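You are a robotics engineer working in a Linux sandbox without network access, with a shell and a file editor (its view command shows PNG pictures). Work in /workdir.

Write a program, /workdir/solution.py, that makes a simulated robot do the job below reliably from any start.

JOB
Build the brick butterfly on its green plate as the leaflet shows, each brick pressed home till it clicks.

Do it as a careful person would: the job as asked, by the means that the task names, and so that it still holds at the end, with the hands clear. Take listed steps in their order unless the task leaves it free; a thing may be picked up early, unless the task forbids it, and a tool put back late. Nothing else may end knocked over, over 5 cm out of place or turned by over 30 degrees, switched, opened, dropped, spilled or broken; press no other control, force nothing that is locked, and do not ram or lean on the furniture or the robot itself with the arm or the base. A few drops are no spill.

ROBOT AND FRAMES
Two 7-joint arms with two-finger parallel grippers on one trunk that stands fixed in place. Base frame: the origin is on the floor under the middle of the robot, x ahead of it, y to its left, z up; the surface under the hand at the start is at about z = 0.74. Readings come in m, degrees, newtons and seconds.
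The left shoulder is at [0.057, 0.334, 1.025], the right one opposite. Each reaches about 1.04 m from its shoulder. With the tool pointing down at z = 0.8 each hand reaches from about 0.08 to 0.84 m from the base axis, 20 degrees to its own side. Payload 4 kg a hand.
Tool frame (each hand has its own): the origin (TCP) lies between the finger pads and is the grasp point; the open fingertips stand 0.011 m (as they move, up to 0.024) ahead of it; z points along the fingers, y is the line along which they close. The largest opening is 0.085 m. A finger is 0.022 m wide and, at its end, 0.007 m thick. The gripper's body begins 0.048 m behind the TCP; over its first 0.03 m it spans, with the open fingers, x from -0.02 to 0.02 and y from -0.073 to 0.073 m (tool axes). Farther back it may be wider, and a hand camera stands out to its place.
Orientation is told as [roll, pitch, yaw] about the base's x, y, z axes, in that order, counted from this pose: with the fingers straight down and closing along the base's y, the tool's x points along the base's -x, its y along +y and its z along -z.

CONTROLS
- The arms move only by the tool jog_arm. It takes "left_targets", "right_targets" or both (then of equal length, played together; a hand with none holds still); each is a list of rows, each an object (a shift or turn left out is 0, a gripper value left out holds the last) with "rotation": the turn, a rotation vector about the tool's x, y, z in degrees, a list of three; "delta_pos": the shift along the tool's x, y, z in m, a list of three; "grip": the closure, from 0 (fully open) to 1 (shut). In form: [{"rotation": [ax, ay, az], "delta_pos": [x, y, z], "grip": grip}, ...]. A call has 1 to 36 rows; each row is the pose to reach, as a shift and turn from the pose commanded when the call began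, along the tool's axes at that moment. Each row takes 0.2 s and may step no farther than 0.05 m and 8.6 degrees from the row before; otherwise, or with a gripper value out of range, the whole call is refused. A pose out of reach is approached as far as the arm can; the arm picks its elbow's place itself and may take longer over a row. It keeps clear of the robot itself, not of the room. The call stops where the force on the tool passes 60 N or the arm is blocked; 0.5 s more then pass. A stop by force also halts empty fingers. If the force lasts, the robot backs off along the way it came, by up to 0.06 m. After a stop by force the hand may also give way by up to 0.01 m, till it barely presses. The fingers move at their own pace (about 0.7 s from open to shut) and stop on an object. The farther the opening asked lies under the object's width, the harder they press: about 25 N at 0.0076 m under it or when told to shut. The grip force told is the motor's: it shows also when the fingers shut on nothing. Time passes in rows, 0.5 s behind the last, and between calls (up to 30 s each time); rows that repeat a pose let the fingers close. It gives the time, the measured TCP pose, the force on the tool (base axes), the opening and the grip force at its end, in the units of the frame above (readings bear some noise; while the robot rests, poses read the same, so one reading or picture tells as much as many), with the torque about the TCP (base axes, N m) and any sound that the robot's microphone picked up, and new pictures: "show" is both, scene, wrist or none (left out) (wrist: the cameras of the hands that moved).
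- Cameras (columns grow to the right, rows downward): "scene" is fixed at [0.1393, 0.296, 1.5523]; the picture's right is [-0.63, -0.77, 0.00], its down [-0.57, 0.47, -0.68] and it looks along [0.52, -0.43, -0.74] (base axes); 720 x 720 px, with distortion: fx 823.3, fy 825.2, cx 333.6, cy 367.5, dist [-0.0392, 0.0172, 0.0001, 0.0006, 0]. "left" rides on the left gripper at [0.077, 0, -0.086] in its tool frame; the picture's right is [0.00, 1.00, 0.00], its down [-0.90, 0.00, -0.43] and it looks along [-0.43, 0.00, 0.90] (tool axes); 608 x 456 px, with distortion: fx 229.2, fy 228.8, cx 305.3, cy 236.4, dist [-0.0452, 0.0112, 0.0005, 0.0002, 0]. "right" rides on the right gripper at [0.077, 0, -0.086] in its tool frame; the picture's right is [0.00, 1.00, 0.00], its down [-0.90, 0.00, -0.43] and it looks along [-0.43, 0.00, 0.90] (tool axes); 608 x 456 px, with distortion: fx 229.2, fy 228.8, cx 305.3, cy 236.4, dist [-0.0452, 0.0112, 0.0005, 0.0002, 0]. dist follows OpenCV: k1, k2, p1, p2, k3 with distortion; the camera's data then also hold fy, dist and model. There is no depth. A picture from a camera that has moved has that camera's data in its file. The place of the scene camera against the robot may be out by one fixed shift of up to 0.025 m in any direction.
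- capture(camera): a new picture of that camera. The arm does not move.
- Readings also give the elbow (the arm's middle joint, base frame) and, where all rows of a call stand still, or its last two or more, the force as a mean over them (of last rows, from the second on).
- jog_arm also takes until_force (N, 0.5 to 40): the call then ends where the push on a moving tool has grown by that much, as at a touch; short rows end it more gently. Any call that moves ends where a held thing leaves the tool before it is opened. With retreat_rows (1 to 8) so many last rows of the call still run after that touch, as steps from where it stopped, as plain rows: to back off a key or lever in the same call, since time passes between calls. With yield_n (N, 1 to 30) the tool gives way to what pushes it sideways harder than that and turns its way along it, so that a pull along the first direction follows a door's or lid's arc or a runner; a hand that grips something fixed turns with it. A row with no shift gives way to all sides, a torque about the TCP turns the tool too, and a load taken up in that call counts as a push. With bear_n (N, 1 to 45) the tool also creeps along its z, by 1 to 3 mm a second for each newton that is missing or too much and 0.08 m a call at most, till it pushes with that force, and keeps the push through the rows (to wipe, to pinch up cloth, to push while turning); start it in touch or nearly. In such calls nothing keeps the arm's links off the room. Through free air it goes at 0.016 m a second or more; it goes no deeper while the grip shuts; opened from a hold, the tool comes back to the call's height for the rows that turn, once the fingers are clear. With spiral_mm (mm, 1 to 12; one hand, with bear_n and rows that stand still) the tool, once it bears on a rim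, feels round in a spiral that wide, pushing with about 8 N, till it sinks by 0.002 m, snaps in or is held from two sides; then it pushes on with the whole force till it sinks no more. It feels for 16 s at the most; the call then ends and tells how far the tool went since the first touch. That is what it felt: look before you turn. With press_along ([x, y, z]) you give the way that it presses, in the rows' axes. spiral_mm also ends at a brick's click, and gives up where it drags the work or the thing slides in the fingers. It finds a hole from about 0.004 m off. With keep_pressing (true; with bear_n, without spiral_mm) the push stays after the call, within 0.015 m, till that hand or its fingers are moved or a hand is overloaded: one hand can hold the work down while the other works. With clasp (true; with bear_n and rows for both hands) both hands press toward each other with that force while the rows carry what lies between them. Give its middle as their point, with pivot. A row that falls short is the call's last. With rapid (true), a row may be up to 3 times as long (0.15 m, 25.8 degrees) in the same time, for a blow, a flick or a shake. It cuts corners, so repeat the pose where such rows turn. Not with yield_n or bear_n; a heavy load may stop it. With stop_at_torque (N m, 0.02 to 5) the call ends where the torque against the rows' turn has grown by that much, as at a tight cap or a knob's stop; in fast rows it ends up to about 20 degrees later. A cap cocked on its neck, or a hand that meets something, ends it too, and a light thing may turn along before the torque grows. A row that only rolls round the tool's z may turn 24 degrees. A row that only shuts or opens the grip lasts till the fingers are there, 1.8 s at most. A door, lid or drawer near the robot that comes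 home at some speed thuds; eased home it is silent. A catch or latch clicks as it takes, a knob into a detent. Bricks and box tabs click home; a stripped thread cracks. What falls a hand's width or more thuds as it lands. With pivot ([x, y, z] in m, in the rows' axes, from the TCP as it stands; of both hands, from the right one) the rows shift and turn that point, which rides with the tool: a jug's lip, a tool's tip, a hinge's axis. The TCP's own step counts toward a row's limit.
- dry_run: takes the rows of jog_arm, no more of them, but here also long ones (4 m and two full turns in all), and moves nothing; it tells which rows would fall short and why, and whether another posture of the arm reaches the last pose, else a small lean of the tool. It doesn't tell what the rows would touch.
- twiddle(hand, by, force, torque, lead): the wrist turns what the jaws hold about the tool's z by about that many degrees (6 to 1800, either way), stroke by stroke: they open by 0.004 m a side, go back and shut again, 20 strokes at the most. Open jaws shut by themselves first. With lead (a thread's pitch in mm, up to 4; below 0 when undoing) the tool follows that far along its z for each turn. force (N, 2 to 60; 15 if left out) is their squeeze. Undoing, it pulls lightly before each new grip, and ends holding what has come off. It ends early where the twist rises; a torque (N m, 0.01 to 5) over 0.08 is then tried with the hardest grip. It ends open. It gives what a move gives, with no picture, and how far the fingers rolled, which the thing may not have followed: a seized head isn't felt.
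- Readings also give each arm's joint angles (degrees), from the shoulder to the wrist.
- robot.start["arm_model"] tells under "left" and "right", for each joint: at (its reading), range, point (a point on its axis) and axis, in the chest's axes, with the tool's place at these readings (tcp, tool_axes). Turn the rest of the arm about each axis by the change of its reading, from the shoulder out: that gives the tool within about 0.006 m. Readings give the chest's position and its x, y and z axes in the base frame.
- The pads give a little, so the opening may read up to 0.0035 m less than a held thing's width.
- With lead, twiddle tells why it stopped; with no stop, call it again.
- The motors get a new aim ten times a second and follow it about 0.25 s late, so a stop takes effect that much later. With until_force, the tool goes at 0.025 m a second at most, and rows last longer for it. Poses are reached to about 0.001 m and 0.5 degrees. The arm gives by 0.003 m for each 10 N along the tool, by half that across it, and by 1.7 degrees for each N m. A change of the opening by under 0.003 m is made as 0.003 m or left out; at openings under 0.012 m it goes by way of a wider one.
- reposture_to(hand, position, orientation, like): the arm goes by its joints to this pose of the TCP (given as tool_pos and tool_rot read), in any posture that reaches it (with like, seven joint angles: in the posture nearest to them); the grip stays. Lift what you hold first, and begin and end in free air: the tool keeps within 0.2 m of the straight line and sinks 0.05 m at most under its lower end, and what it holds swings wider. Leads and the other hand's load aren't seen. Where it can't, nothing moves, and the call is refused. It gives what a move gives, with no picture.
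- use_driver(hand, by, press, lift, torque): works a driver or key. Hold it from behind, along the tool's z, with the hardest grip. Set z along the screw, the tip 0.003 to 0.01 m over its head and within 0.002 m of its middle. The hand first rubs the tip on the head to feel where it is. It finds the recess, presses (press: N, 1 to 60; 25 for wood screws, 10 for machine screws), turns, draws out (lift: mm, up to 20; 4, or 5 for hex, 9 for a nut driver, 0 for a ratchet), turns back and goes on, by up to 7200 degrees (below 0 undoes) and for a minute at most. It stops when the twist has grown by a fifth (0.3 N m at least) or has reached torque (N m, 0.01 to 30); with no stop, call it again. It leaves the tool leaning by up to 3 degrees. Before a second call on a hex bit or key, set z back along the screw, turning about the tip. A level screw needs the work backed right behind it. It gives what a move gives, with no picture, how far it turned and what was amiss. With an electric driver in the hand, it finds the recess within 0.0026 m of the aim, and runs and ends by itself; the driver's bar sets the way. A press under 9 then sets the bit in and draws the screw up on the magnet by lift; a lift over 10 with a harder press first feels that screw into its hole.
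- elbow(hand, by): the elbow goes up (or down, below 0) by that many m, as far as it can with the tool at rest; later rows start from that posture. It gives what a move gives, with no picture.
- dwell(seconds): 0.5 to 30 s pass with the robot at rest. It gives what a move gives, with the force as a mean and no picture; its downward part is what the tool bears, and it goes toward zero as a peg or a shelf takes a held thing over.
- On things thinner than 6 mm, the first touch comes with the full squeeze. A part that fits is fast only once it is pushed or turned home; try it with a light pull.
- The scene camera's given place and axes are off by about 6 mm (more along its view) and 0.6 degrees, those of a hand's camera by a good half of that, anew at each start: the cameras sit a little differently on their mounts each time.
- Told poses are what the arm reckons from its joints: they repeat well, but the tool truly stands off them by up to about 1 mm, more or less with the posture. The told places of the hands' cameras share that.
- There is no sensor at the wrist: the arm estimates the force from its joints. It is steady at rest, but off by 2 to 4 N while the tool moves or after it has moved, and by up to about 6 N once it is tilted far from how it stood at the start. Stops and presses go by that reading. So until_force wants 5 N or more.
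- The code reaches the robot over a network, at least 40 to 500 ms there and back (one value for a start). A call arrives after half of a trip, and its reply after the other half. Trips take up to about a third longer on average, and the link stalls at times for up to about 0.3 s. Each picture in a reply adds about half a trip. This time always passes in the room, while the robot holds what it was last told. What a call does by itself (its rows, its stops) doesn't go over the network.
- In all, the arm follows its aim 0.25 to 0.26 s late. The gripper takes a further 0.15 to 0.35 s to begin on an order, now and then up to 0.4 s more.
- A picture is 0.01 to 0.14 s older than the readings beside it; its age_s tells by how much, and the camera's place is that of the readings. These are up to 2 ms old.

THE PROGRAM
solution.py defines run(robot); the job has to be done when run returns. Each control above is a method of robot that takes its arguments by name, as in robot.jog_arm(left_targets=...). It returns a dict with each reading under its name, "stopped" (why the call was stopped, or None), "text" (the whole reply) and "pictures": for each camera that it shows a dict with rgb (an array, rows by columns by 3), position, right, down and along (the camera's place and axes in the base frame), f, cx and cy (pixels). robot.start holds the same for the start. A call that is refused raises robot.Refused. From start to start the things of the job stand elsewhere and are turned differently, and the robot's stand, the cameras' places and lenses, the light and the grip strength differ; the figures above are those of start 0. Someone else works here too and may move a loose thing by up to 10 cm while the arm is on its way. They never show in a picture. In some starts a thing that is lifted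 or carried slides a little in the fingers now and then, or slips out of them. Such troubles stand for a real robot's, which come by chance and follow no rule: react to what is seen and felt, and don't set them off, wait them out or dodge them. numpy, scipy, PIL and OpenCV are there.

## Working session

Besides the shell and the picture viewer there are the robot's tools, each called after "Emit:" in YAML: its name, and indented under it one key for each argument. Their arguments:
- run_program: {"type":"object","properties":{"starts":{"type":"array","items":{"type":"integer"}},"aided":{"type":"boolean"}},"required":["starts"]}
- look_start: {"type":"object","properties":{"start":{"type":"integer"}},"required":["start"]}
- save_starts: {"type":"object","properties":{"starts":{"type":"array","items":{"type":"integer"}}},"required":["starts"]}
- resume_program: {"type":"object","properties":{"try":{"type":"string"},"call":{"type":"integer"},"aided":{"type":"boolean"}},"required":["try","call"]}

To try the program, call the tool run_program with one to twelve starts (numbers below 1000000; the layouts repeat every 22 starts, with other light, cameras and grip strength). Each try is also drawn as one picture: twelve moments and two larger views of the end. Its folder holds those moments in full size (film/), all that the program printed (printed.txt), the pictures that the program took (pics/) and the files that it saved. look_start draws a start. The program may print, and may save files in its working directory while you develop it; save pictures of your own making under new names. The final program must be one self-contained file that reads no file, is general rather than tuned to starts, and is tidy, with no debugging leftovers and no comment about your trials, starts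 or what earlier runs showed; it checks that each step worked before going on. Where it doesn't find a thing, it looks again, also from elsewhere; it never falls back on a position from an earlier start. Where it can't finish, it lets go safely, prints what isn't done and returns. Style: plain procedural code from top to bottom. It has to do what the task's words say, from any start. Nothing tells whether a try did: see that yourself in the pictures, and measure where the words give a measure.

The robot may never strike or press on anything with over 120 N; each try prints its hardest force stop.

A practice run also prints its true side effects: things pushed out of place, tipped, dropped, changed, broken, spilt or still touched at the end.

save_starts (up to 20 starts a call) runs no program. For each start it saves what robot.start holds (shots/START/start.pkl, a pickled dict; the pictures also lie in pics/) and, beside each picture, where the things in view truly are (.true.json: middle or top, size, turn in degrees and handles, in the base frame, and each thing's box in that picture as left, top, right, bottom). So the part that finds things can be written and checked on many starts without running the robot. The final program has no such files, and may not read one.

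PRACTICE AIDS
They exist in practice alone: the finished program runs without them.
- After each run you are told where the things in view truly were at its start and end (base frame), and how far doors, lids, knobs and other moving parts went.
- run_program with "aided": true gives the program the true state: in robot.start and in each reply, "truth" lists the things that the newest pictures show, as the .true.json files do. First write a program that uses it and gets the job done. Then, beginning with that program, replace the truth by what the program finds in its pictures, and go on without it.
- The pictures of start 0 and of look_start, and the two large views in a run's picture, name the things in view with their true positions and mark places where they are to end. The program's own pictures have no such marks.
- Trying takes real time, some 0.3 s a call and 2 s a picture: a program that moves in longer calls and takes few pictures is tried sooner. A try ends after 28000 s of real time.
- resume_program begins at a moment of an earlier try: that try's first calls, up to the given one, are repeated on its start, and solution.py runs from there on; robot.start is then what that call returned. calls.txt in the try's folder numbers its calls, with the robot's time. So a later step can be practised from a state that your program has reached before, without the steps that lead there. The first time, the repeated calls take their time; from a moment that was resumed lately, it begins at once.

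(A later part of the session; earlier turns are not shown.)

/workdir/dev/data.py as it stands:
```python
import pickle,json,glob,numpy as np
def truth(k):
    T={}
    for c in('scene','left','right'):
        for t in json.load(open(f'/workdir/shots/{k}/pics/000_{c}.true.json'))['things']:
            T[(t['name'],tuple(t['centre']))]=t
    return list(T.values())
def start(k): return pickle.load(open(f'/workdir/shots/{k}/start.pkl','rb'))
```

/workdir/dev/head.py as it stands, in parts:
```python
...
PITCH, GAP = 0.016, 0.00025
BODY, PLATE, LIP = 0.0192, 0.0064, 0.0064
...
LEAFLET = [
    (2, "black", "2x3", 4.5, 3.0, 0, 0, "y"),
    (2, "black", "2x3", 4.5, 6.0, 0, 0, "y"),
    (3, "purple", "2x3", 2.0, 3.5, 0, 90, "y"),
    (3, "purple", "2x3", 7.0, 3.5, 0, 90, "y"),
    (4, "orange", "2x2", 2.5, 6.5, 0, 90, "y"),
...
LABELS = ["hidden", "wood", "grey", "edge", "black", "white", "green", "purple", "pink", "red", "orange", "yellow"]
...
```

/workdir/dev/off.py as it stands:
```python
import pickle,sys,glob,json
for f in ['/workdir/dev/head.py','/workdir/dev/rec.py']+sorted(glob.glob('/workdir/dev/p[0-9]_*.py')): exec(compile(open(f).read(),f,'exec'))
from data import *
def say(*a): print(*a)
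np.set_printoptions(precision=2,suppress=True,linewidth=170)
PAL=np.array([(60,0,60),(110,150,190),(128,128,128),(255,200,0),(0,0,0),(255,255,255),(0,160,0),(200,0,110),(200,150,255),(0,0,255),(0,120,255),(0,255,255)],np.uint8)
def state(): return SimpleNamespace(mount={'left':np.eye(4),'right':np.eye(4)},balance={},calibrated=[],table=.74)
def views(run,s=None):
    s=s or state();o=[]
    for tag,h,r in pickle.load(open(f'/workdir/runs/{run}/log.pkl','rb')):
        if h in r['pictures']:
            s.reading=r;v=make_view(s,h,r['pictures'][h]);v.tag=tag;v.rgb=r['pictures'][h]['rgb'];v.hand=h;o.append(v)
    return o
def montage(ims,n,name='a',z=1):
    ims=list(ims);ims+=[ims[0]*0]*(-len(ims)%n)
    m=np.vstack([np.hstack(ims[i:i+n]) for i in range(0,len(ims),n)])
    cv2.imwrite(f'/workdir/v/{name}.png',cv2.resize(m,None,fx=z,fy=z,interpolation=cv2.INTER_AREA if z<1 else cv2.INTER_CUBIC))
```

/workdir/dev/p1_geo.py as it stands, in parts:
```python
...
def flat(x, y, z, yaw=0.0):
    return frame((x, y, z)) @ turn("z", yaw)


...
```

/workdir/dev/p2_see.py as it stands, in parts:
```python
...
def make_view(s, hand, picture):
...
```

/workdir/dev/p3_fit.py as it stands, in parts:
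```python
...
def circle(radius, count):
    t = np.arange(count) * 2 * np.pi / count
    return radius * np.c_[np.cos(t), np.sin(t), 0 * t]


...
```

```bash
cd /workdir && cut -c1-260 runs/014_start3/out.txt | head -120; echo; cut -c1-260 runs/014_start14/out.txt
```

```text
[26 t50]   green square (0.7053624987602234, -0.27145713567733765) (0.1614404320716858, 0.16094213724136353) 4.763643741607666
[26 t50]   plate [ 705.5  -271.28  741.66   -0.02    0.24    4.63] share 0.94 wrong 0
[26 t50] survey 20 front 0.4960000000000001 [('purple', array([ 571., -497.])), ('orange', array([714., 223.])), ('pink', array([ 591., -596.])), ('red', array([614., 232.])), ('purple', array([546., -30.])), ('orange', array([ 747., -615.])), ('orange', array
[28 t58] touch 0.00028235294117652
[31 t65]   plate [ 705.15 -265.95  740.02    0.27    0.09    4.58] share 0.95 wrong 0
[33 t70]   plate [ 706.62 -270.9   740.02    0.03    0.1     4.59] share 0.98 wrong 0
[35 t73]   plate [ 706.43 -271.07  740.02    0.13   -0.02    4.59] share 0.99 wrong 0
[37 t78]   plate [ 702.01 -272.48  740.06   -0.18   -0.17    4.6 ] share 0.96 wrong 0
[37 t78] calibration [-2.37  2.48  1.06] [-0.09  0.12 -0.02] worst 0.6573096222862449
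[37 t78] ===== 0 black 2x3
[39 t83]   identify black | slope [ 558.1 -337.3  739.9  -16.4] sc 6.8 cov 7.0 sh 0.98 st [23 27] | slope [ 558.1 -337.4  739.8   73.7] sc 4.5 cov 6.7 sh 0.67 st [ 1 23]
[41 t86]   identify black | 2x3 [ 565.5 -219.4  740.2  148.6] sc 10.9 cov 14.8 sh 0.96 st [30 28 29 29 22 28] | slope [ 570.2 -223.8  740.3  -43. ] sc 5.2 cov 11.4 sh 0.53 st [-1 29]
[43 t90]   identify black | 2x3 [ 565.6 -219.2  740.   148.6] sc 11.1 cov 14.8 sh 0.96 st [29 28 30 29 28 28] | slope [ 571.5 -223.8  740.1  154. ] sc 5.0 cov 10.9 sh 0.52 st [ 1 28]
[46 t96]   pick right y [ 565.58 -219.21  771.81  180.      0.    -31.41] short -0.1 width 0.0316 32.9
[49 t101]   held free [ 0.12  0.18 -1.  ] [-0.02 -0.89  0.03] 0.91 firm [ 0.8   0.13 31.53] [ 0.01 -0.14  0.  ] 0.85
[49 t101]   plate [ 703.53 -269.59  740.29   -0.04    0.12    4.66] share 0.99 wrong 0
[52 t104]   held free [ 0.06  0.28 -0.36] [-0.01 -0.73  0.1 ] 0.86 firm [ 0.29  0.25 31.52] [ 0.02 -0.25 -0.05] 0.89
[52 t104]   plate [ 703.6  -269.62  740.37   -0.04    0.12    4.67] share 0.97 wrong 0
[55 t111]   PRESS 2x3 (np.float64(0.0), np.float64(0.0)) off [-0.5   0.38] [0.59 0.19] h1 3.4 False h2 -0.1 CLICK
[56 t112] result None
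[60 t118]   green square (0.7064679265022278, -0.26960569620132446) (0.16036297380924225, 0.16042162477970123) 4.707871437072754
[60 t118]   plate [ 707.24 -269.38  740.32   -0.07    0.36    4.93] share 0.90 wrong 0
[60 t118] ===== 1 black 2x3
[62 t123]   identify black | slope [ 747.5 -473.4  740.3  -83.6] sc 6.0 cov 5.3 sh 0.91 st [24 18] | slope [ 747.5 -473.2  739.7    7. ] sc 3.8 cov 5.3 sh 0.57 st [ 0 26]
[64 t129]   identify black | 2x2 [631.8 175.9 740.3  18.6] sc 8.1 cov 10.3 sh 0.82 st [32 30 26 30] | slope [631.7 175.9 740.2  18.8] sc 7.4 cov 10.2 sh 0.91 st [32 30]
[67 t139]   identify black | 2x3 [752.3  76.3 739.3  66. ] sc 10.7 cov 15.1 sh 0.90 st [26 28 23 28 20 24] | slope [755.5  83.6 739.6  66.3] sc 6.3 cov 10.2 sh 0.65 st [23 27]
[67 t139] ferry black 2x3 [0.75 0.08] ('right', 'y', 0.0475, np.float64(0.5571071027018599))
[70 t149]   identify black | 2x3 [751.4  77.1 740.7  66.3] sc 9.1 cov 11.5 sh 0.80 st [23 25 20 25 21 23] | 2x2 [748.2  69.8 740.6  66.1] sc 7.1 cov 7.9 sh 0.76 st [23 25 20 26]
[73 t156]   pick right y [748.47  70.37 768.57 180.   -25.    66.27] short -0.4 width 0.0316 32.9
[76 t163]   put down [573.27  76.24 768.2  180.   -25.    38.53] short 1.3
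[80 t169]   identify black | 2x3 [578.9  81.  740.2  38.7] sc 11.2 cov 15.0 sh 0.98 st [32 32 33 32 32 32] | slope [578.2  80.4 739.7 128.7] sc 4.5 cov 12.2 sh 0.49 st [6 4]
[83 t175]   pick right y [578.91  81.01 771.81 180.     0.    38.75] short 0.1 width 0.0316 33.2
[86 t180]   held free [-0.89  0.08 -0.53] [-0.    1.24  0.13] 0.91 firm [-0.12 -0.14 31.76] [ 0.   -0.17 -0.03] 0.83
[86 t180]   plate [ 707.23 -269.41  740.28   -0.07    0.15    4.99] share 0.96 wrong 0
[89 t184]   held free [-0.82  0.23 -1.27] [0.04 0.41 0.15] 0.77 firm [ 0.04 -0.24 31.69] [ 0.02 -0.07 -0.09] 0.80
[89 t184]   plate [ 707.2  -269.6   740.32   -0.06    0.18    4.99] share 0.94 wrong 0
[92 t191]   PRESS 2x3 (np.float64(0.0), np.float64(0.0)) off [-0.74 -0.31] [0.64 0.43] h1 3.4 False h2 0.0 CLICK
[93 t192] result None
[97 t198]   green square (0.7072888612747192, -0.2695489525794983) (0.16006718575954437, 0.1594334989786148) 5.1944661140441895
[97 t198]   plate [ 707.46 -269.23  740.49   -0.09    0.35    5.31] share 0.87 wrong 0
[97 t198] ===== 2 purple 2x3
[99 t203]   identify purple | 2x3 [ 568.4 -495.3  740.2   24.9] sc 11.4 cov 16.8 sh 0.93 st [37 33 38 36 38 35] | 2x3 [ 574.4 -498.4  740.3   99.5] sc 2.0 cov 8.9 sh 0.32 st [-2  5 -3 -1 35 -2]
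[101 t206]   identify purple | 2x3 [ 568.5 -495.3  740.5   25. ] sc 11.9 cov 17.9 sh 0.97 st [34 32 35 35 37 35] | 2x3 [ 572.8 -497.9  740.2   94.7] sc 2.0 cov 8.9 sh 0.33 st [ 0  1 -2 -1 35 -4]
[104 t212]   pick right y [ 568.49 -495.27  771.81  180.      0.     25.02] short -0.3 width 0.0316 32.6
[107 t218]   held free [-0.43 -0.22  0.52] [0.06 0.34 0.07] 0.97 firm [-0.56  0.24 31.17] [ 0.04 -0.03 -0.07] 0.97
[107 t218]   plate [ 707.46 -269.27  740.48   -0.01   -0.02    5.36] share 0.96 wrong 0
[110 t222]   held free [-0.28 -0.23  0.53] [0.03 0.09 0.12] 1.00 firm [-0.46  0.24 31.15] [ 0.03  0.04 -0.1 ] 1.00
[110 t222]   plate [ 707.61 -269.1   740.36   -0.03   -0.05    5.36] share 0.96 wrong 0
[113 t229]   PRESS 2x3 (np.float64(0.0), np.float64(0.0)) off [0.46 0.04] [ 0.44 -0.16] h1 3.3 False h2 -0.3 CLICK
[114 t230] result None
[118 t238]   green square (0.7101054787635803, -0.2687144875526428) (0.16023491322994232, 0.16029709577560425) 5.355830669403076
[118 t238]   plate [ 710.67 -268.35  740.36   -0.11    0.35    5.47] share 0.84 wrong 0
[118 t238] ===== 3 purple 2x3
[118 t238] bring plate [-0.02 -0.  ] 0
[120 t241]   green square (0.7102766036987305, -0.26864922046661377) (0.1601778119802475, 0.1605367362499237) 5.6175642013549805
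[120 t241]   plate [ 710.71 -268.58  740.42   -0.13    0.33    5.44] share 0.84 wrong 0
[126 t254]   green square (0.6916059851646423, -0.2692495286464691) (0.1605394333600998, 0.16067838668823242) 5.314558506011963
[126 t254]   plate [ 692.17 -268.67  740.55   -0.12    0.32    5.42] share 0.86 wrong 0
[128 t259]   identify purple | 2x3 [542.2 -29.4 740.2  54.3] sc 11.9 cov 17.8 sh 1.00 st [36 38 36 37 38 34] | 2x3 [538.9 -24.4 740.3 131.7] sc 1.5 cov 8.7 sh 0.32 st [ 8  5  7  0 -3 -2]
[130 t262]   identify purple | 2x3 [542.1 -29.7 740.5  54.3] sc 12.0 cov 18.0 sh 0.99 st [38 39 40 38 38 38] | 2x3 [540.4 -25.  740.4 165.2] sc 2.0 cov 8.8 sh 0.34 st [38 -8  0  1  0  1]
[133 t268]   pick right y [542.09 -29.68 771.81 180.     0.    54.28] short -0.4 width 0.0316 32.6
[136 t275]   held free [-0.15  0.48  0.03] [0.02 0.08 0.21] 0.97 firm [-0.13 -0.49 31.12] [ 0.02 -0.01 -0.17] 0.97
[136 t275]   plate [ 692.26 -268.92  740.26    0.      0.02    5.48] share 0.97 wrong 0
[139 t279]   held free [-0.02  0.44  0.71] [0.01 0.04 0.24] 0.94 firm [-0.36 -0.43 31.04] [ 0.01  0.03 -0.18] 0.94
[139 t279]   plate [ 692.18 -269.    740.49    0.07    0.04    5.47] share 0.95 wrong 0
[142 t287]   PRESS 2x3 (np.float64(0.0), np.float64(0.0)) off [-0.4   0.53] [ 0.16 -0.98] h1 2.6 False h2 -0.6 CLICK
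[143 t288] result None
[148 t297]   green square (0.6943284869194031, -0.2695859670639038) (0.1602834314107895, 0.16044403612613678) 5.527581214904785
[148 t297]   plate [ 694.87 -269.45  740.4    -0.1     0.36    5.48] share 0.84 wrong 0
[148 t297] ===== 4 orange 2x2
[150 t302]   identify orange | slope [ 610.3 -431.2  740.7   89.7] sc 8.1 cov 12.1 sh 0.98 st [35 36] | 2x2 [ 610.1 -431.2  740.    -0.5] sc 5.7 cov 12.5 sh 0.57 st [36 -5 35  1]
[152 t305]   identify orange | 2x2 [ 649.6 -608.9  740.1   15.5] sc 9.6 cov 13.4 sh 0.99 st [38 39 39 35] | slope [ 649.6 -609.   740.2  -74.7] sc 8.2 cov 13.1 sh 0.96 st [39 35]
[154 t309]   identify orange | 2x2 [ 649.6 -608.8  740.8   15.3] sc 9.6 cov 13.2 sh 1.00 st [38 36 39 39] | slope [ 649.5 -608.8  740.7   15.2] sc 8.0 cov 13.0 sh 0.92 st [38 36]
[157 t316]   pick right y [ 649.57 -608.81  771.81  180.      0.     15.31] short -0.2 width 0.0316 32.9
[160 t321]   held free [-0.4  -0.32  1.19] [-0.02  0.91  0.09] 0.88 firm [-0.75  0.32 31.28] [-0.01 -0.04 -0.08] 0.88
[160 t321]   plate [ 695.31 -269.48  740.64   -0.01   -0.04    5.49] share 0.94 wrong 0
[163 t325]   held free [-0.21 -0.27  0.76] [-0.01  0.87  0.1 ] 0.88 firm [-0.35  0.27 31.31] [-0.01 -0.06 -0.07] 0.82
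[163 t325]   plate [ 695.09 -269.28  740.59   -0.1    -0.09    5.51] share 0.93 wrong 0
[166 t332]   PRESS 2x2 (np.float64(0.0), np.float64(0.0)) off [-0.46  0.38] [-0.59  0.  ] h1 3.3 False h2 0.2 CLICK
[167 t333] result None
[171 t341]   green square (0.6953569054603577, -0.26995208859443665) (0.16039997339248657, 0.1600019484758377) 5.7105937004089355
[171 t341]   plate [ 695.93 -269.62  740.38   -0.14    0.32    5.61] share 0.85 wrong 0
[171 t341] ===== 5 orange 2x2
[173 t347]   identify orange | 2x2 [ 744.1 -613.   740.5   53.2] sc 9.2 cov 11.6 sh 1.00 st [40 39 38 37] | slope [ 744.2 -612.9  740.5  -36.6] sc 7.7 cov 11.4 sh 0.94 st [39 37]
[173 t347] ferry orange 2x2 [ 0.74 -0.61] ('right', 'x', 0.0475, np.float64(0.33337883684289077))
[175 t350]   identify orange | 2x2 [ 744.  -613.   740.7   53.1] sc 9.3 cov 11.7 sh 1.00 st [38 39 37 38] | slope [ 744.2 -613.   741.   -36.6] sc 7.7 cov 11.4 sh 0.91 st [38 39]
[178 t356]   pick right x [ 740.44 -610.29  768.16  180.    -15.    -36.92] short -0.1 width 0.0316 32.8
[181 t362]   put down [ 606.73 -509.84  768.1   180.    -15.    -17.7 ] short 1.6
[185 t368]   identify orange | 2x2 [ 612.3 -508.1  740.5   72.7] sc 9.6 cov 13.3 sh 0.99 st [39 38 39 37] | slope [ 612.3 -508.1  740.5  -17.4] sc 8.0 cov 13.0 sh 0.90 st [38 37]
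[188 t374]   pick right x [ 612.32 -508.08  771.81  180.      0.    -17.34] short -0.2 width 0.0316 32.0
[191 t379]   held free [ 0.32  0.9  -0.26] [ 0.2  -0.04  0.34] 0.94 firm [-0.7  -0.36 31.33] [ 0.03 -0.06 -0.23] 0.94
[191 t379]   plate [ 696.05 -269.52  740.29    0.1     0.07    5.69] share 0.92 wrong 0
[194 t383]   held free [0.5  0.05 0.92] [ 0.31 -0.06  0.34] 1.00 firm [-0.44 -0.48 31.27] [ 0.04  0.02 -0.24] 0.95
[194 t383]   plate [ 695.91 -269.8   740.62    0.15    0.04    5.7 ] share 0.95 wrong 0
[197 t391]   PRESS 2x2 (np.float64(0.0), np.float64(0.0)) off [-0.23  0.35] [-0.28 -0.05] h1 2.8 False h2 -0.1 CLICK
[198 t392] result None
[202 t399]   green square (0.6955741047859192, -0.2693711519241333) (0.1603357493877411, 0.1602434664964676) 5.885981559753418
[202 t399]   plate [ 696.24 -269.48  740.44   -0.09    0.33    5.8 ] share 0.85 wrong 0
[202 t399] ===== 6 purple 2x3
[204 t404]   identify purple | 2x3 [681.6   6.7 740.6 156.6] sc 11.8 cov 16.8 sh 1.00 st [37 37 37 39 35 36] | 2x3 [683.1   0.6 740.2  49.7] sc 1.9 cov 7.8 sh 0.34 st [ 0  4 -3  6 37 -8]
[204 t404] ferry purple 2x3 [0.68 0.01] ('right', 'x', 0.0635, np.float64(0.3353455155250669))
[206 t408]   identify purple | 2x3 [681.9   6.8 741.  156.6] sc 11.7 cov 17.0 sh 0.98 st [36 37 38 38 36 38] | 2x3 [680.3   4.1 740.1  43.7] sc 1.4 cov 7.9 sh 0.33 st [-1  6  6  0  0  6]
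[209 t414]   pick right x [680.32   3.2  766.11 180.   -15.    66.6 ] short -0.4 width 0.0476 32.6
[212 t421]   put down [583.68  -1.3  765.7  180.   -15.    32.34] short 1.0
[216 t426]   identify purple | 2x3 [587.4   1.  740.6 123.1] sc 12.3 cov 19.0 sh 1.00 st [36 37 39 37 37 36] | 2x3 [583.4   0.9 739.8  57.8] sc 3.0 cov 9.9 sh 0.39 st [ 5  0 -3  3  8 37]
[219 t432]   pick right x [587.4    0.95 769.69 180.     0.    33.07] short -0.1 width 0.0476 33.0
[222 t437]   held free [ 0.05 -0.3  -0.15] [ 0.53 -0.02  0.09] 1.00 firm [ 0.45 -0.08 29.39] [ 0.01 -0.14 -0.01] 1.00
[222 t437]   plate [ 696.59 -269.66  740.37   -0.03    0.07    5.87] share 0.97 wrong 0
[225 t441]   held free [-0.07 -0.46  0.17] [ 0.79 -0.01  0.06] 0.96 firm [ 0.51  0.08 29.37] [-0.   -0.17 -0.02] 0.96
[225 t441]   plate [ 696.87 -269.89  740.57   -0.04    0.1     5.84] share 0.98 wrong 0
[228 t449]   PRESS 2x3 (np.float64(0.0), np.float64(0.0)) off [-0.05 -0.11] [ 0.09 -0.69] h1 3.6 False h2 0.1 CLICK
[229 t450] result None
[233 t457]   green square (0.6991012692451477, -0.2706250548362732) (0.16030335426330566, 0.16031503677368164) 5.376697540283203
[233 t457]   plate [ 699.9  -270.33  740.56   -0.15    0.32    5.12] share 0.83 wrong 0
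[233 t457] ===== 7 purple 2x3
[235 t462]   identify purple | 2x3 [657.7  73.3 740.8  77.4] sc 11.7 cov 16.7 sh 1.00 st [37 38 37 39 38 37] | 2x3 [653.7  77.9 740.    4.6] sc 2.1 cov 8.1 sh 0.35 st [ 6  1  7 -2 -7 38]
[235 t462] ferry purple 2x3 [0.66 0.07] ('right', 'y', 0.0475, np.float64(0.3367254528047047))
[237 t465]   identify purple | 2x3 [657.6  73.6 740.7  77.3] sc 11.7 cov 16.8 sh 1.00 st [37 39 38 39 38 37] | 2x3 [661.   74.9 739.4 142. ] sc 2.2 cov 7.7 sh 0.33 st [-1 11  5 -4 37  5]
[240 t471]   pick right y [656.63  69.22 768.16 180.   -15.    77.27] short -0.3 width 0.0316 32.0
[243 t478]   put down [575.52  85.97 767.9  180.   -15.    39.06] short 1.4

[26 t53]   green square (0.655486524105072, -0.21068641543388367) (0.15835422277450562, 0.15813930332660675) 33.31063461303711
[26 t53]   plate [ 656.75 -210.67  735.5     0.14    0.17   33.18] share 0.98 wrong 0
[26 t53] survey 20 front 0.5060000000000001 [('pink', array([518.,  66.])), ('orange', array([ 682., -368.])), ('pink', array([ 754., -358.])), ('purple', array([572., 156.])), ('purple', array([590., -52.])), ('orange', array([ 806., -513.])), ('purple', arra
[28 t62] touch 0.000982352941176443
[31 t69]   plate [ 659.61 -221.67  732.78    0.32   -0.26   33.31] share 0.93 wrong 10
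[55 t117]   green square (0.655519962310791, -0.21059979498386383) (0.15772321820259094, 0.1571679711341858) 33.19294357299805
[55 t117]   plate [ 657.13 -210.53  735.62    0.16    0.18   33.22] share 0.97 wrong 0
[55 t117] survey 20 front 0.5040000000000001 [('pink', array([517.,  66.])), ('orange', array([ 683., -367.])), ('pink', array([ 754., -357.])), ('purple', array([572., 156.])), ('purple', array([590., -52.])), ('orange', array([ 806., -512.])), ('purple', arr
[57 t126] touch 8.673617379884035e-18
[60 t133]   plate [ 655.85 -205.01  739.91   -0.22    2.59   32.54] share 0.26 wrong 0
[85 t183]   green square (0.6557761430740356, -0.21078349649906158) (0.15797454118728638, 0.157369464635849) 33.1632194519043
[85 t183]   plate [ 657.28 -210.69  735.75    0.17    0.16   33.22] share 0.97 wrong 0
[85 t183] survey 20 front 0.5060000000000001 [('pink', array([516.,  66.])), ('purple', array([572., 155.])), ('orange', array([ 682., -366.])), ('purple', array([589., -51.])), ('pink', array([ 754., -358.])), ('purple', array([642., 128.])), ('orange', array
[87 t191] touch -9.999999999998031e-05
[90 t197]   plate [ 659.56 -221.25  732.73    0.45   -0.27   33.28] share 0.94 wrong 10
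[114 t246]   green square (0.6554058790206909, -0.21044284105300903) (0.15800462663173676, 0.15734121203422546) 33.2317008972168
[114 t246]   plate [ 657.16 -210.32  735.66    0.17    0.18   33.21] share 0.98 wrong 0
[114 t246] survey 20 front 0.5040000000000001 [('orange', array([ 682., -368.])), ('pink', array([516.,  66.])), ('pink', array([ 754., -358.])), ('orange', array([ 807., -512.])), ('purple', array([572., 155.])), ('purple', array([587., -56.])), ('red', array
```

View /workdir/runs/014_start3/film.png

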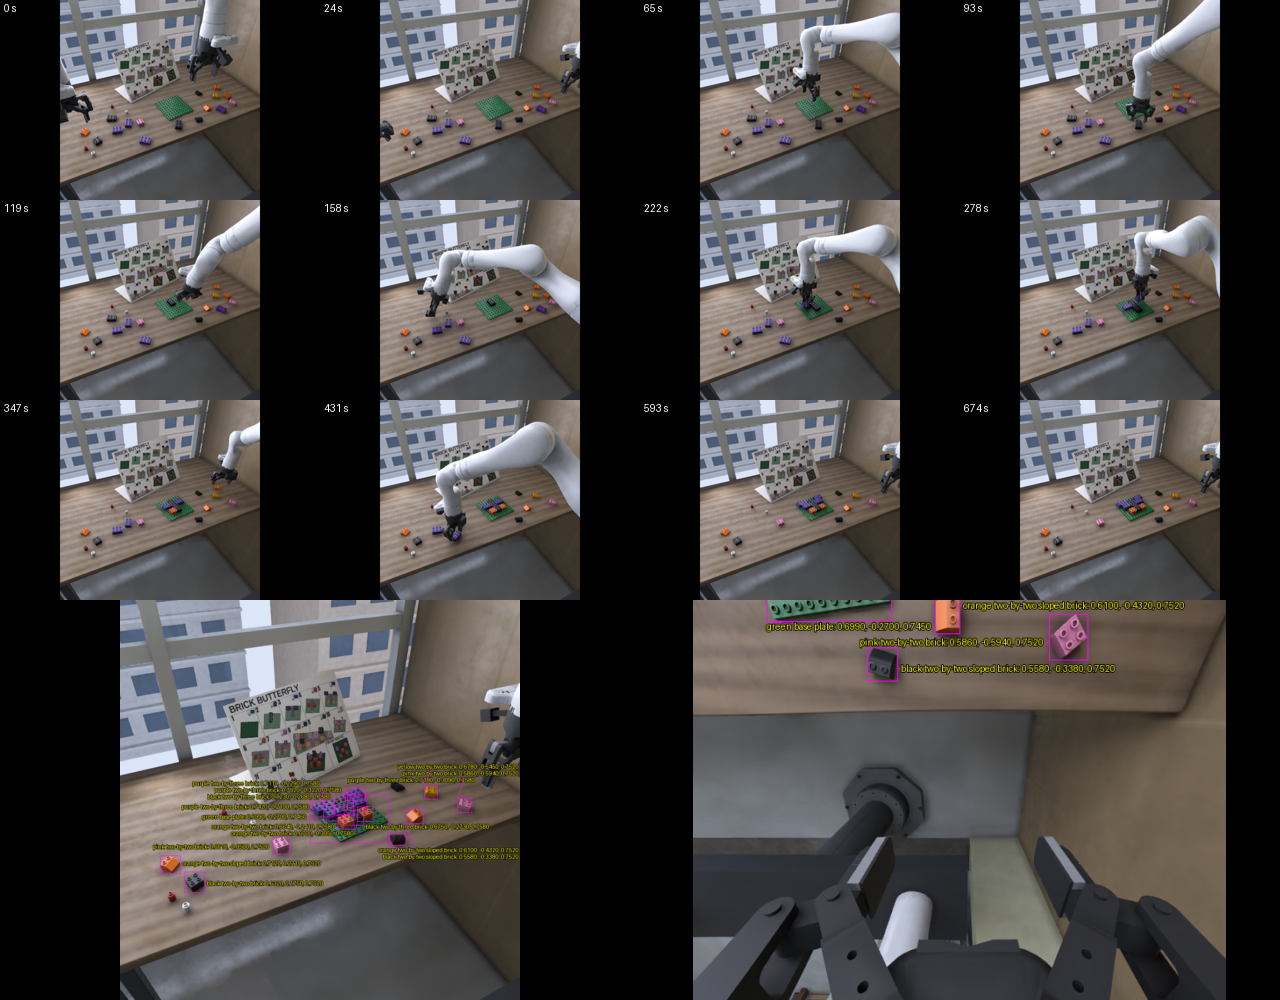

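```bash
cd /workdir && cut -c1-200 runs/014_start3/out.txt | tail -n +121
```

```text
[247 t486]   identify purple | 2x3 [580.3  88.9 740.3  39.7] sc 12.3 cov 18.8 sh 1.00 st [39 37 38 39 38 38] | 2x3 [577.9  88.7 740.  144.9] sc 1.9 cov 9.3 sh 0.37 st [8 0 6 0 1 5]
[250 t492]   pick right x [580.3   88.95 769.69 180.    -0.   -50.34] short 0.1 width 0.0476 32.7
[253 t498]   held free [-0.15 -0.23  0.06] [0.29 0.02 0.01] 1.00 firm [ 0.24  0.15 29.53] [-0.01 -0.07  0.  ] 0.96
[253 t498]   plate [ 699.69 -270.6   740.41    0.05    0.08    5.18] share 0.94 wrong 0
[256 t502]   held free [ 0.17 -0.17  0.18] [ 0.36 -0.01  0.01] 0.96 firm [ 0.15 -0.18 29.52] [ 0.   -0.09 -0.  ] 0.96
[256 t502]   plate [ 699.71 -270.47  740.47    0.06    0.15    5.23] share 0.95 wrong 0
[259 t509]   PRESS 2x3 (np.float64(0.0), np.float64(0.0)) off [-0.11  0.19] [-0.21  0.28] h1 3.6 False h2 -0.1 CLICK
[260 t512] result None
[264 t518]   green square (0.6751382946968079, -0.2722979485988617) (0.11184477061033249, 0.16016079485416412) 5.297048091888428
[264 t518]   green square (0.7593227624893188, -0.2640588879585266) (0.03731388598680496, 0.15691737830638885) 5.710589408874512
[266 t521]   green square (0.6746340394020081, -0.27211785316467285) (0.11316003650426865, 0.16051489114761353) 5.355861186981201
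[266 t521]   green square (0.7590087056159973, -0.26459845900535583) (0.0385783351957798, 0.15582358837127686) 5.9206461906433105
[268 t524]   green square (0.6721863746643066, -0.2727193534374237) (0.10799722373485565, 0.16016437113285065) 6.254021644592285
[268 t524]   green square (0.7592507600784302, -0.2628754675388336) (0.036666952073574066, 0.15282432734966278) 5.194405555725098
[292 t568]   green square (0.6738369464874268, -0.2721894383430481) (0.11190800368785858, 0.15969662368297577) 6.008998394012451
[292 t568]   green square (0.7606110572814941, -0.2644026279449463) (0.034831203520298004, 0.06753014773130417) 5.0131096839904785
[294 t570]   green square (0.6743723154067993, -0.27251720428466797) (0.11354517191648483, 0.1608452945947647) 4.85658597946167
[294 t570]   green square (0.7613834738731384, -0.26784783601760864) (0.03412330895662308, 0.06758411228656769) 6.340183734893799
[296 t573]   green square (0.6738259196281433, -0.27218931913375854) (0.11242684721946716, 0.15967673063278198) 6.146600246429443
[296 t573]   green square (0.7630056142807007, -0.26087936758995056) (0.03024938330054283, 0.06362241506576538) 9.462325096130371
[320 t616]   green square (0.67473965883255, -0.2728849947452545) (0.1116613894701004, 0.15986523032188416) 5.332158088684082
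[320 t616]   green square (0.7636918425559998, -0.26322945952415466) (0.06599998474121094, 0.03299999237060547) 90.0
[322 t619]   green square (0.6742632985115051, -0.2723221778869629) (0.11241194605827332, 0.16041137278079987) 5.297048091888428
[322 t619]   green square (0.7613630294799805, -0.264740526676178) (0.034284040331840515, 0.07124370336532593) 3.9005208015441895
[324 t621]   green square (0.6725479364395142, -0.27253958582878113) (0.11055773496627808, 0.15997490286827087) 4.8644514083862305
[324 t621]   green square (0.7629745602607727, -0.26090139150619507) (0.030431639403104782, 0.06445188075304031) 9.293313026428223
[348 t665]   green square (0.6743267178535461, -0.27260276675224304) (0.11279375106096268, 0.15980017185211182) 5.403790473937988
[348 t665]   green square (0.7643304467201233, -0.2637227773666382) (0.03020494431257248, 0.0672917291522026) 2.1610519886016846
[350 t667]   green square (0.6733174324035645, -0.27243173122406006) (0.11291921138763428, 0.16036762297153473) 4.573935031890869
[350 t667]   green square (0.7612809538841248, -0.26770520210266113) (0.035263147205114365, 0.06846151500940323) 3.990863561630249
[352 t670]   green square (0.6733626127243042, -0.2720688283443451) (0.1119239553809166, 0.16020210087299347) 6.788969039916992
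[352 t670]   green square (0.7604896426200867, -0.2603716254234314) (0.03379204869270325, 0.06427114456892014) 6.340295791625977
```

```bash
cd /workdir && cat >> dev/off.py <<'E'
def log(run): return pickle.load(open(f'/workdir/runs/{run}/log.pkl','rb'))
def shots(run):
    """(record, picture) for all captures of a run"""
    recs=[r for r in log(run) if 'pic' in r]
    files=sorted(f for f in glob.glob(f'/workdir/runs/{run}/pics/*.png') if not f.split('/')[-1].startswith('000_'))
    assert len(files)==len(recs),(len(files),len(recs))
    for r,f in zip(recs,files): r['file']=f
    return {r['call']:r for r in recs}
def places(): return [SimpleNamespace(step=step, colour=LABELS.index(colour), kind=kind, grip=grip,T=flat((4.5 - row) * PITCH, (4.5 - column) * PITCH, PLATE + layer * BODY, yaw)) for step, colour, kind, column, row, layer, yaw, grip in LEAFLET]
def load(r):
    s=SimpleNamespace(**pickle.loads(pickle.dumps(r['state'])));s.reading=r['reading'];s.places=places()
    rgb=cv2.imread(r['file'])[...,::-1];v=make_view(s,r['hand'],dict(r['pic'],rgb=rgb));v.rgb=rgb;v.rec=dict(marks=[])
    return s,v
def draw(v,marks,z=1,box=None):
    im=np.ascontiguousarray(v.rgb[...,::-1]);u0,v0=0,0
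    if box is not None: u0,v0,u1,v1=box;im=im[v0:v1,u0:u1]
    im=cv2.resize(im,None,fx=z,fy=z,interpolation=cv2.INTER_CUBIC)
    for k,m in enumerate(marks):
        for p in m.reshape(-1,2)[::2]: cv2.circle(im,tuple(int(x) for x in ((p-(u0,v0)+.5)*z)),0 if z<3 else 1,[(0,255,255),(255,255,0),(0,0,255)][k%3],-1)
    return im
def trace(run,a,b):
    for r in log(run):
        if a<=r['call']<=b and 'pic' not in r:
            h=r['hand'];q=r['reading'];print(r['call'],'t%.1f'%q['time'],np.array(q[h+'_tool_pos'])*1000,q[h+'_tool_rot'],'F',q[h+'_ft_force'],'M',q[h+'_ft_torque'],'w',q[h+'_width'],(q['stopped'] or '')[:40])
E
cd dev && python -c "
from off import *
trace('014_start3',50,58);print();trace('014_start3',108,116);print();trace('014_start3',161,169)"; sed -n 53,56p ../runs/014_start3/calls.txt
```

```text
50 t103.0 [ 726.4 -267.2  790.3] [0.0, 0.2, -175.3] F [-0.3, 0.1, 1.1] M [0.07, 0.0, -0.03] w 0.0316 
51 t104.0 [ 726.6 -267.1  785.6] [0.0, 0.2, -175.3] F [-0.2, 0.0, 1.3] M [-0.06, 0.03, 0.02] w 0.0316 
53 t105.8 [ 726.6 -267.1  784.7] [0.0, 0.2, -175.3] F [-0.4, -0.1, 0.6] M [-0.04, -0.06, -0.01] w 0.0316 
54 t107.7 [ 727.7 -267.2  781.6] [0.0, 0.2, -175.4] F [0.2, 1.5, 2.6] M [-0.16, 0.23, -0.07] w 0.0316 stopped in row 6 (right hand): the force
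55 t111.5 [ 731.  -268.2  778.1] [0.0, 0.8, -175.4] F [-1.5, 0.3, 3.9] M [-0.01, -0.13, -0.08] w 0.0316 stopped in row 16 (right hand): the forc
56 t112.5 [ 731.1 -268.2  778.1] [-0.1, 0.8, -175.4] F [-0.8, 0.3, 3.7] M [-0.13, -0.19, -0.03] w 0.0316 
57 t114.0 [ 730.6 -267.9  777. ] [-0.1, 0.8, -175.4] F [-0.4, 0.6, 1.3] M [-0.05, -0.04, -0.09] w 0.0384 
58 t116.0 [ 730.6 -267.8  807.8] [-0.1, 0.8, -175.4] F [-0.3, 1.3, -0.2] M [-0.2, -0.11, -0.04] w 0.0384 

108 t220.2 [ 719.1 -225.8  808.6] [-0.1, 0.2, -84.9] F [0.0, 0.3, 1.0] M [0.0, 0.0, -0.09] w 0.0316 
109 t222.0 [ 718.7 -225.2  785.3] [-0.1, 0.2, -84.9] F [-0.3, -0.1, 3.3] M [0.06, -0.07, 0.03] w 0.0316 
111 t223.9 [ 719.5 -227.   784.5] [-0.1, 0.2, -84.9] F [-0.8, 1.6, 2.0] M [-0.12, 0.01, -0.06] w 0.0316 
112 t225.7 [ 719.7 -227.   781.2] [-0.1, 0.2, -84.9] F [0.7, 0.5, 3.5] M [0.0, 0.16, 0.02] w 0.0316 stopped in row 6 (right hand): the force
113 t229.6 [ 722.5 -226.5  777.6] [0.3, 0.0, -84.6] F [-1.3, 0.0, 5.4] M [-0.03, -0.06, 0.09] w 0.0316 stopped in row 16 (right hand): the forc
114 t230.6 [ 722.5 -226.5  777.6] [0.3, 0.0, -84.6] F [0.4, 0.1, 4.5] M [0.0, -0.09, 0.08] w 0.0316 
115 t232.0 [ 722.6 -226.4  776.6] [0.3, 0.0, -84.6] F [0.0, 1.4, 0.2] M [-0.18, 0.02, 0.05] w 0.0384 
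116 t234.1 [ 722.6 -226.6  807.3] [0.3, 0.0, -84.6] F [0.4, 1.5, 0.3] M [-0.23, 0.17, -0.06] w 0.0384 

161 t323.7 [ 659.7 -237.7  809. ] [0.0, -0.1, -84.6] F [0.0, -1.1, 1.7] M [0.32, -0.01, -0.04] w 0.0316 
162 t325.5 [ 659.7 -238.4  786. ] [0.0, -0.1, -84.6] F [0.4, 0.1, 2.8] M [0.13, 0.03, -0.04] w 0.0316 
164 t327.4 [ 659.5 -240.6  785.1] [0.0, -0.1, -84.7] F [1.6, 1.4, 3.3] M [0.05, 0.29, -0.1] w 0.0316 
165 t329.2 [ 659.9 -240.7  781.5] [0.0, -0.1, -84.7] F [-0.4, 0.5, 2.1] M [-0.02, -0.05, -0.01] w 0.0316 stopped in row 6 (right hand): the force
166 t332.7 [ 662.  -240.   778.4] [0.1, 0.1, -84.7] F [-0.2, 0.9, 4.5] M [-0.05, 0.0, -0.04] w 0.0316 stopped in row 14 (right hand): the forc
167 t333.8 [ 660.  -240.1  778.5] [0.2, 0.0, -84.7] F [1.4, 1.0, 4.5] M [-0.07, 0.06, 0.02] w 0.0316 
168 t335.2 [ 659.9 -240.3  777.5] [0.2, 0.0, -84.7] F [0.4, 0.8, 1.2] M [-0.13, 0.02, 0.04] w 0.0384 
169 t337.3 [ 660.2 -240.6  807.9] [0.2, 0.0, -84.7] F [-0.6, 0.2, 0.4] M [0.0, -0.12, -0.11] w 0.0384 
53 105.8 s jog_arm
54 107.7 s jog_arm
55 111.5 s jog_arm
56 112.5 s jog_arm
```

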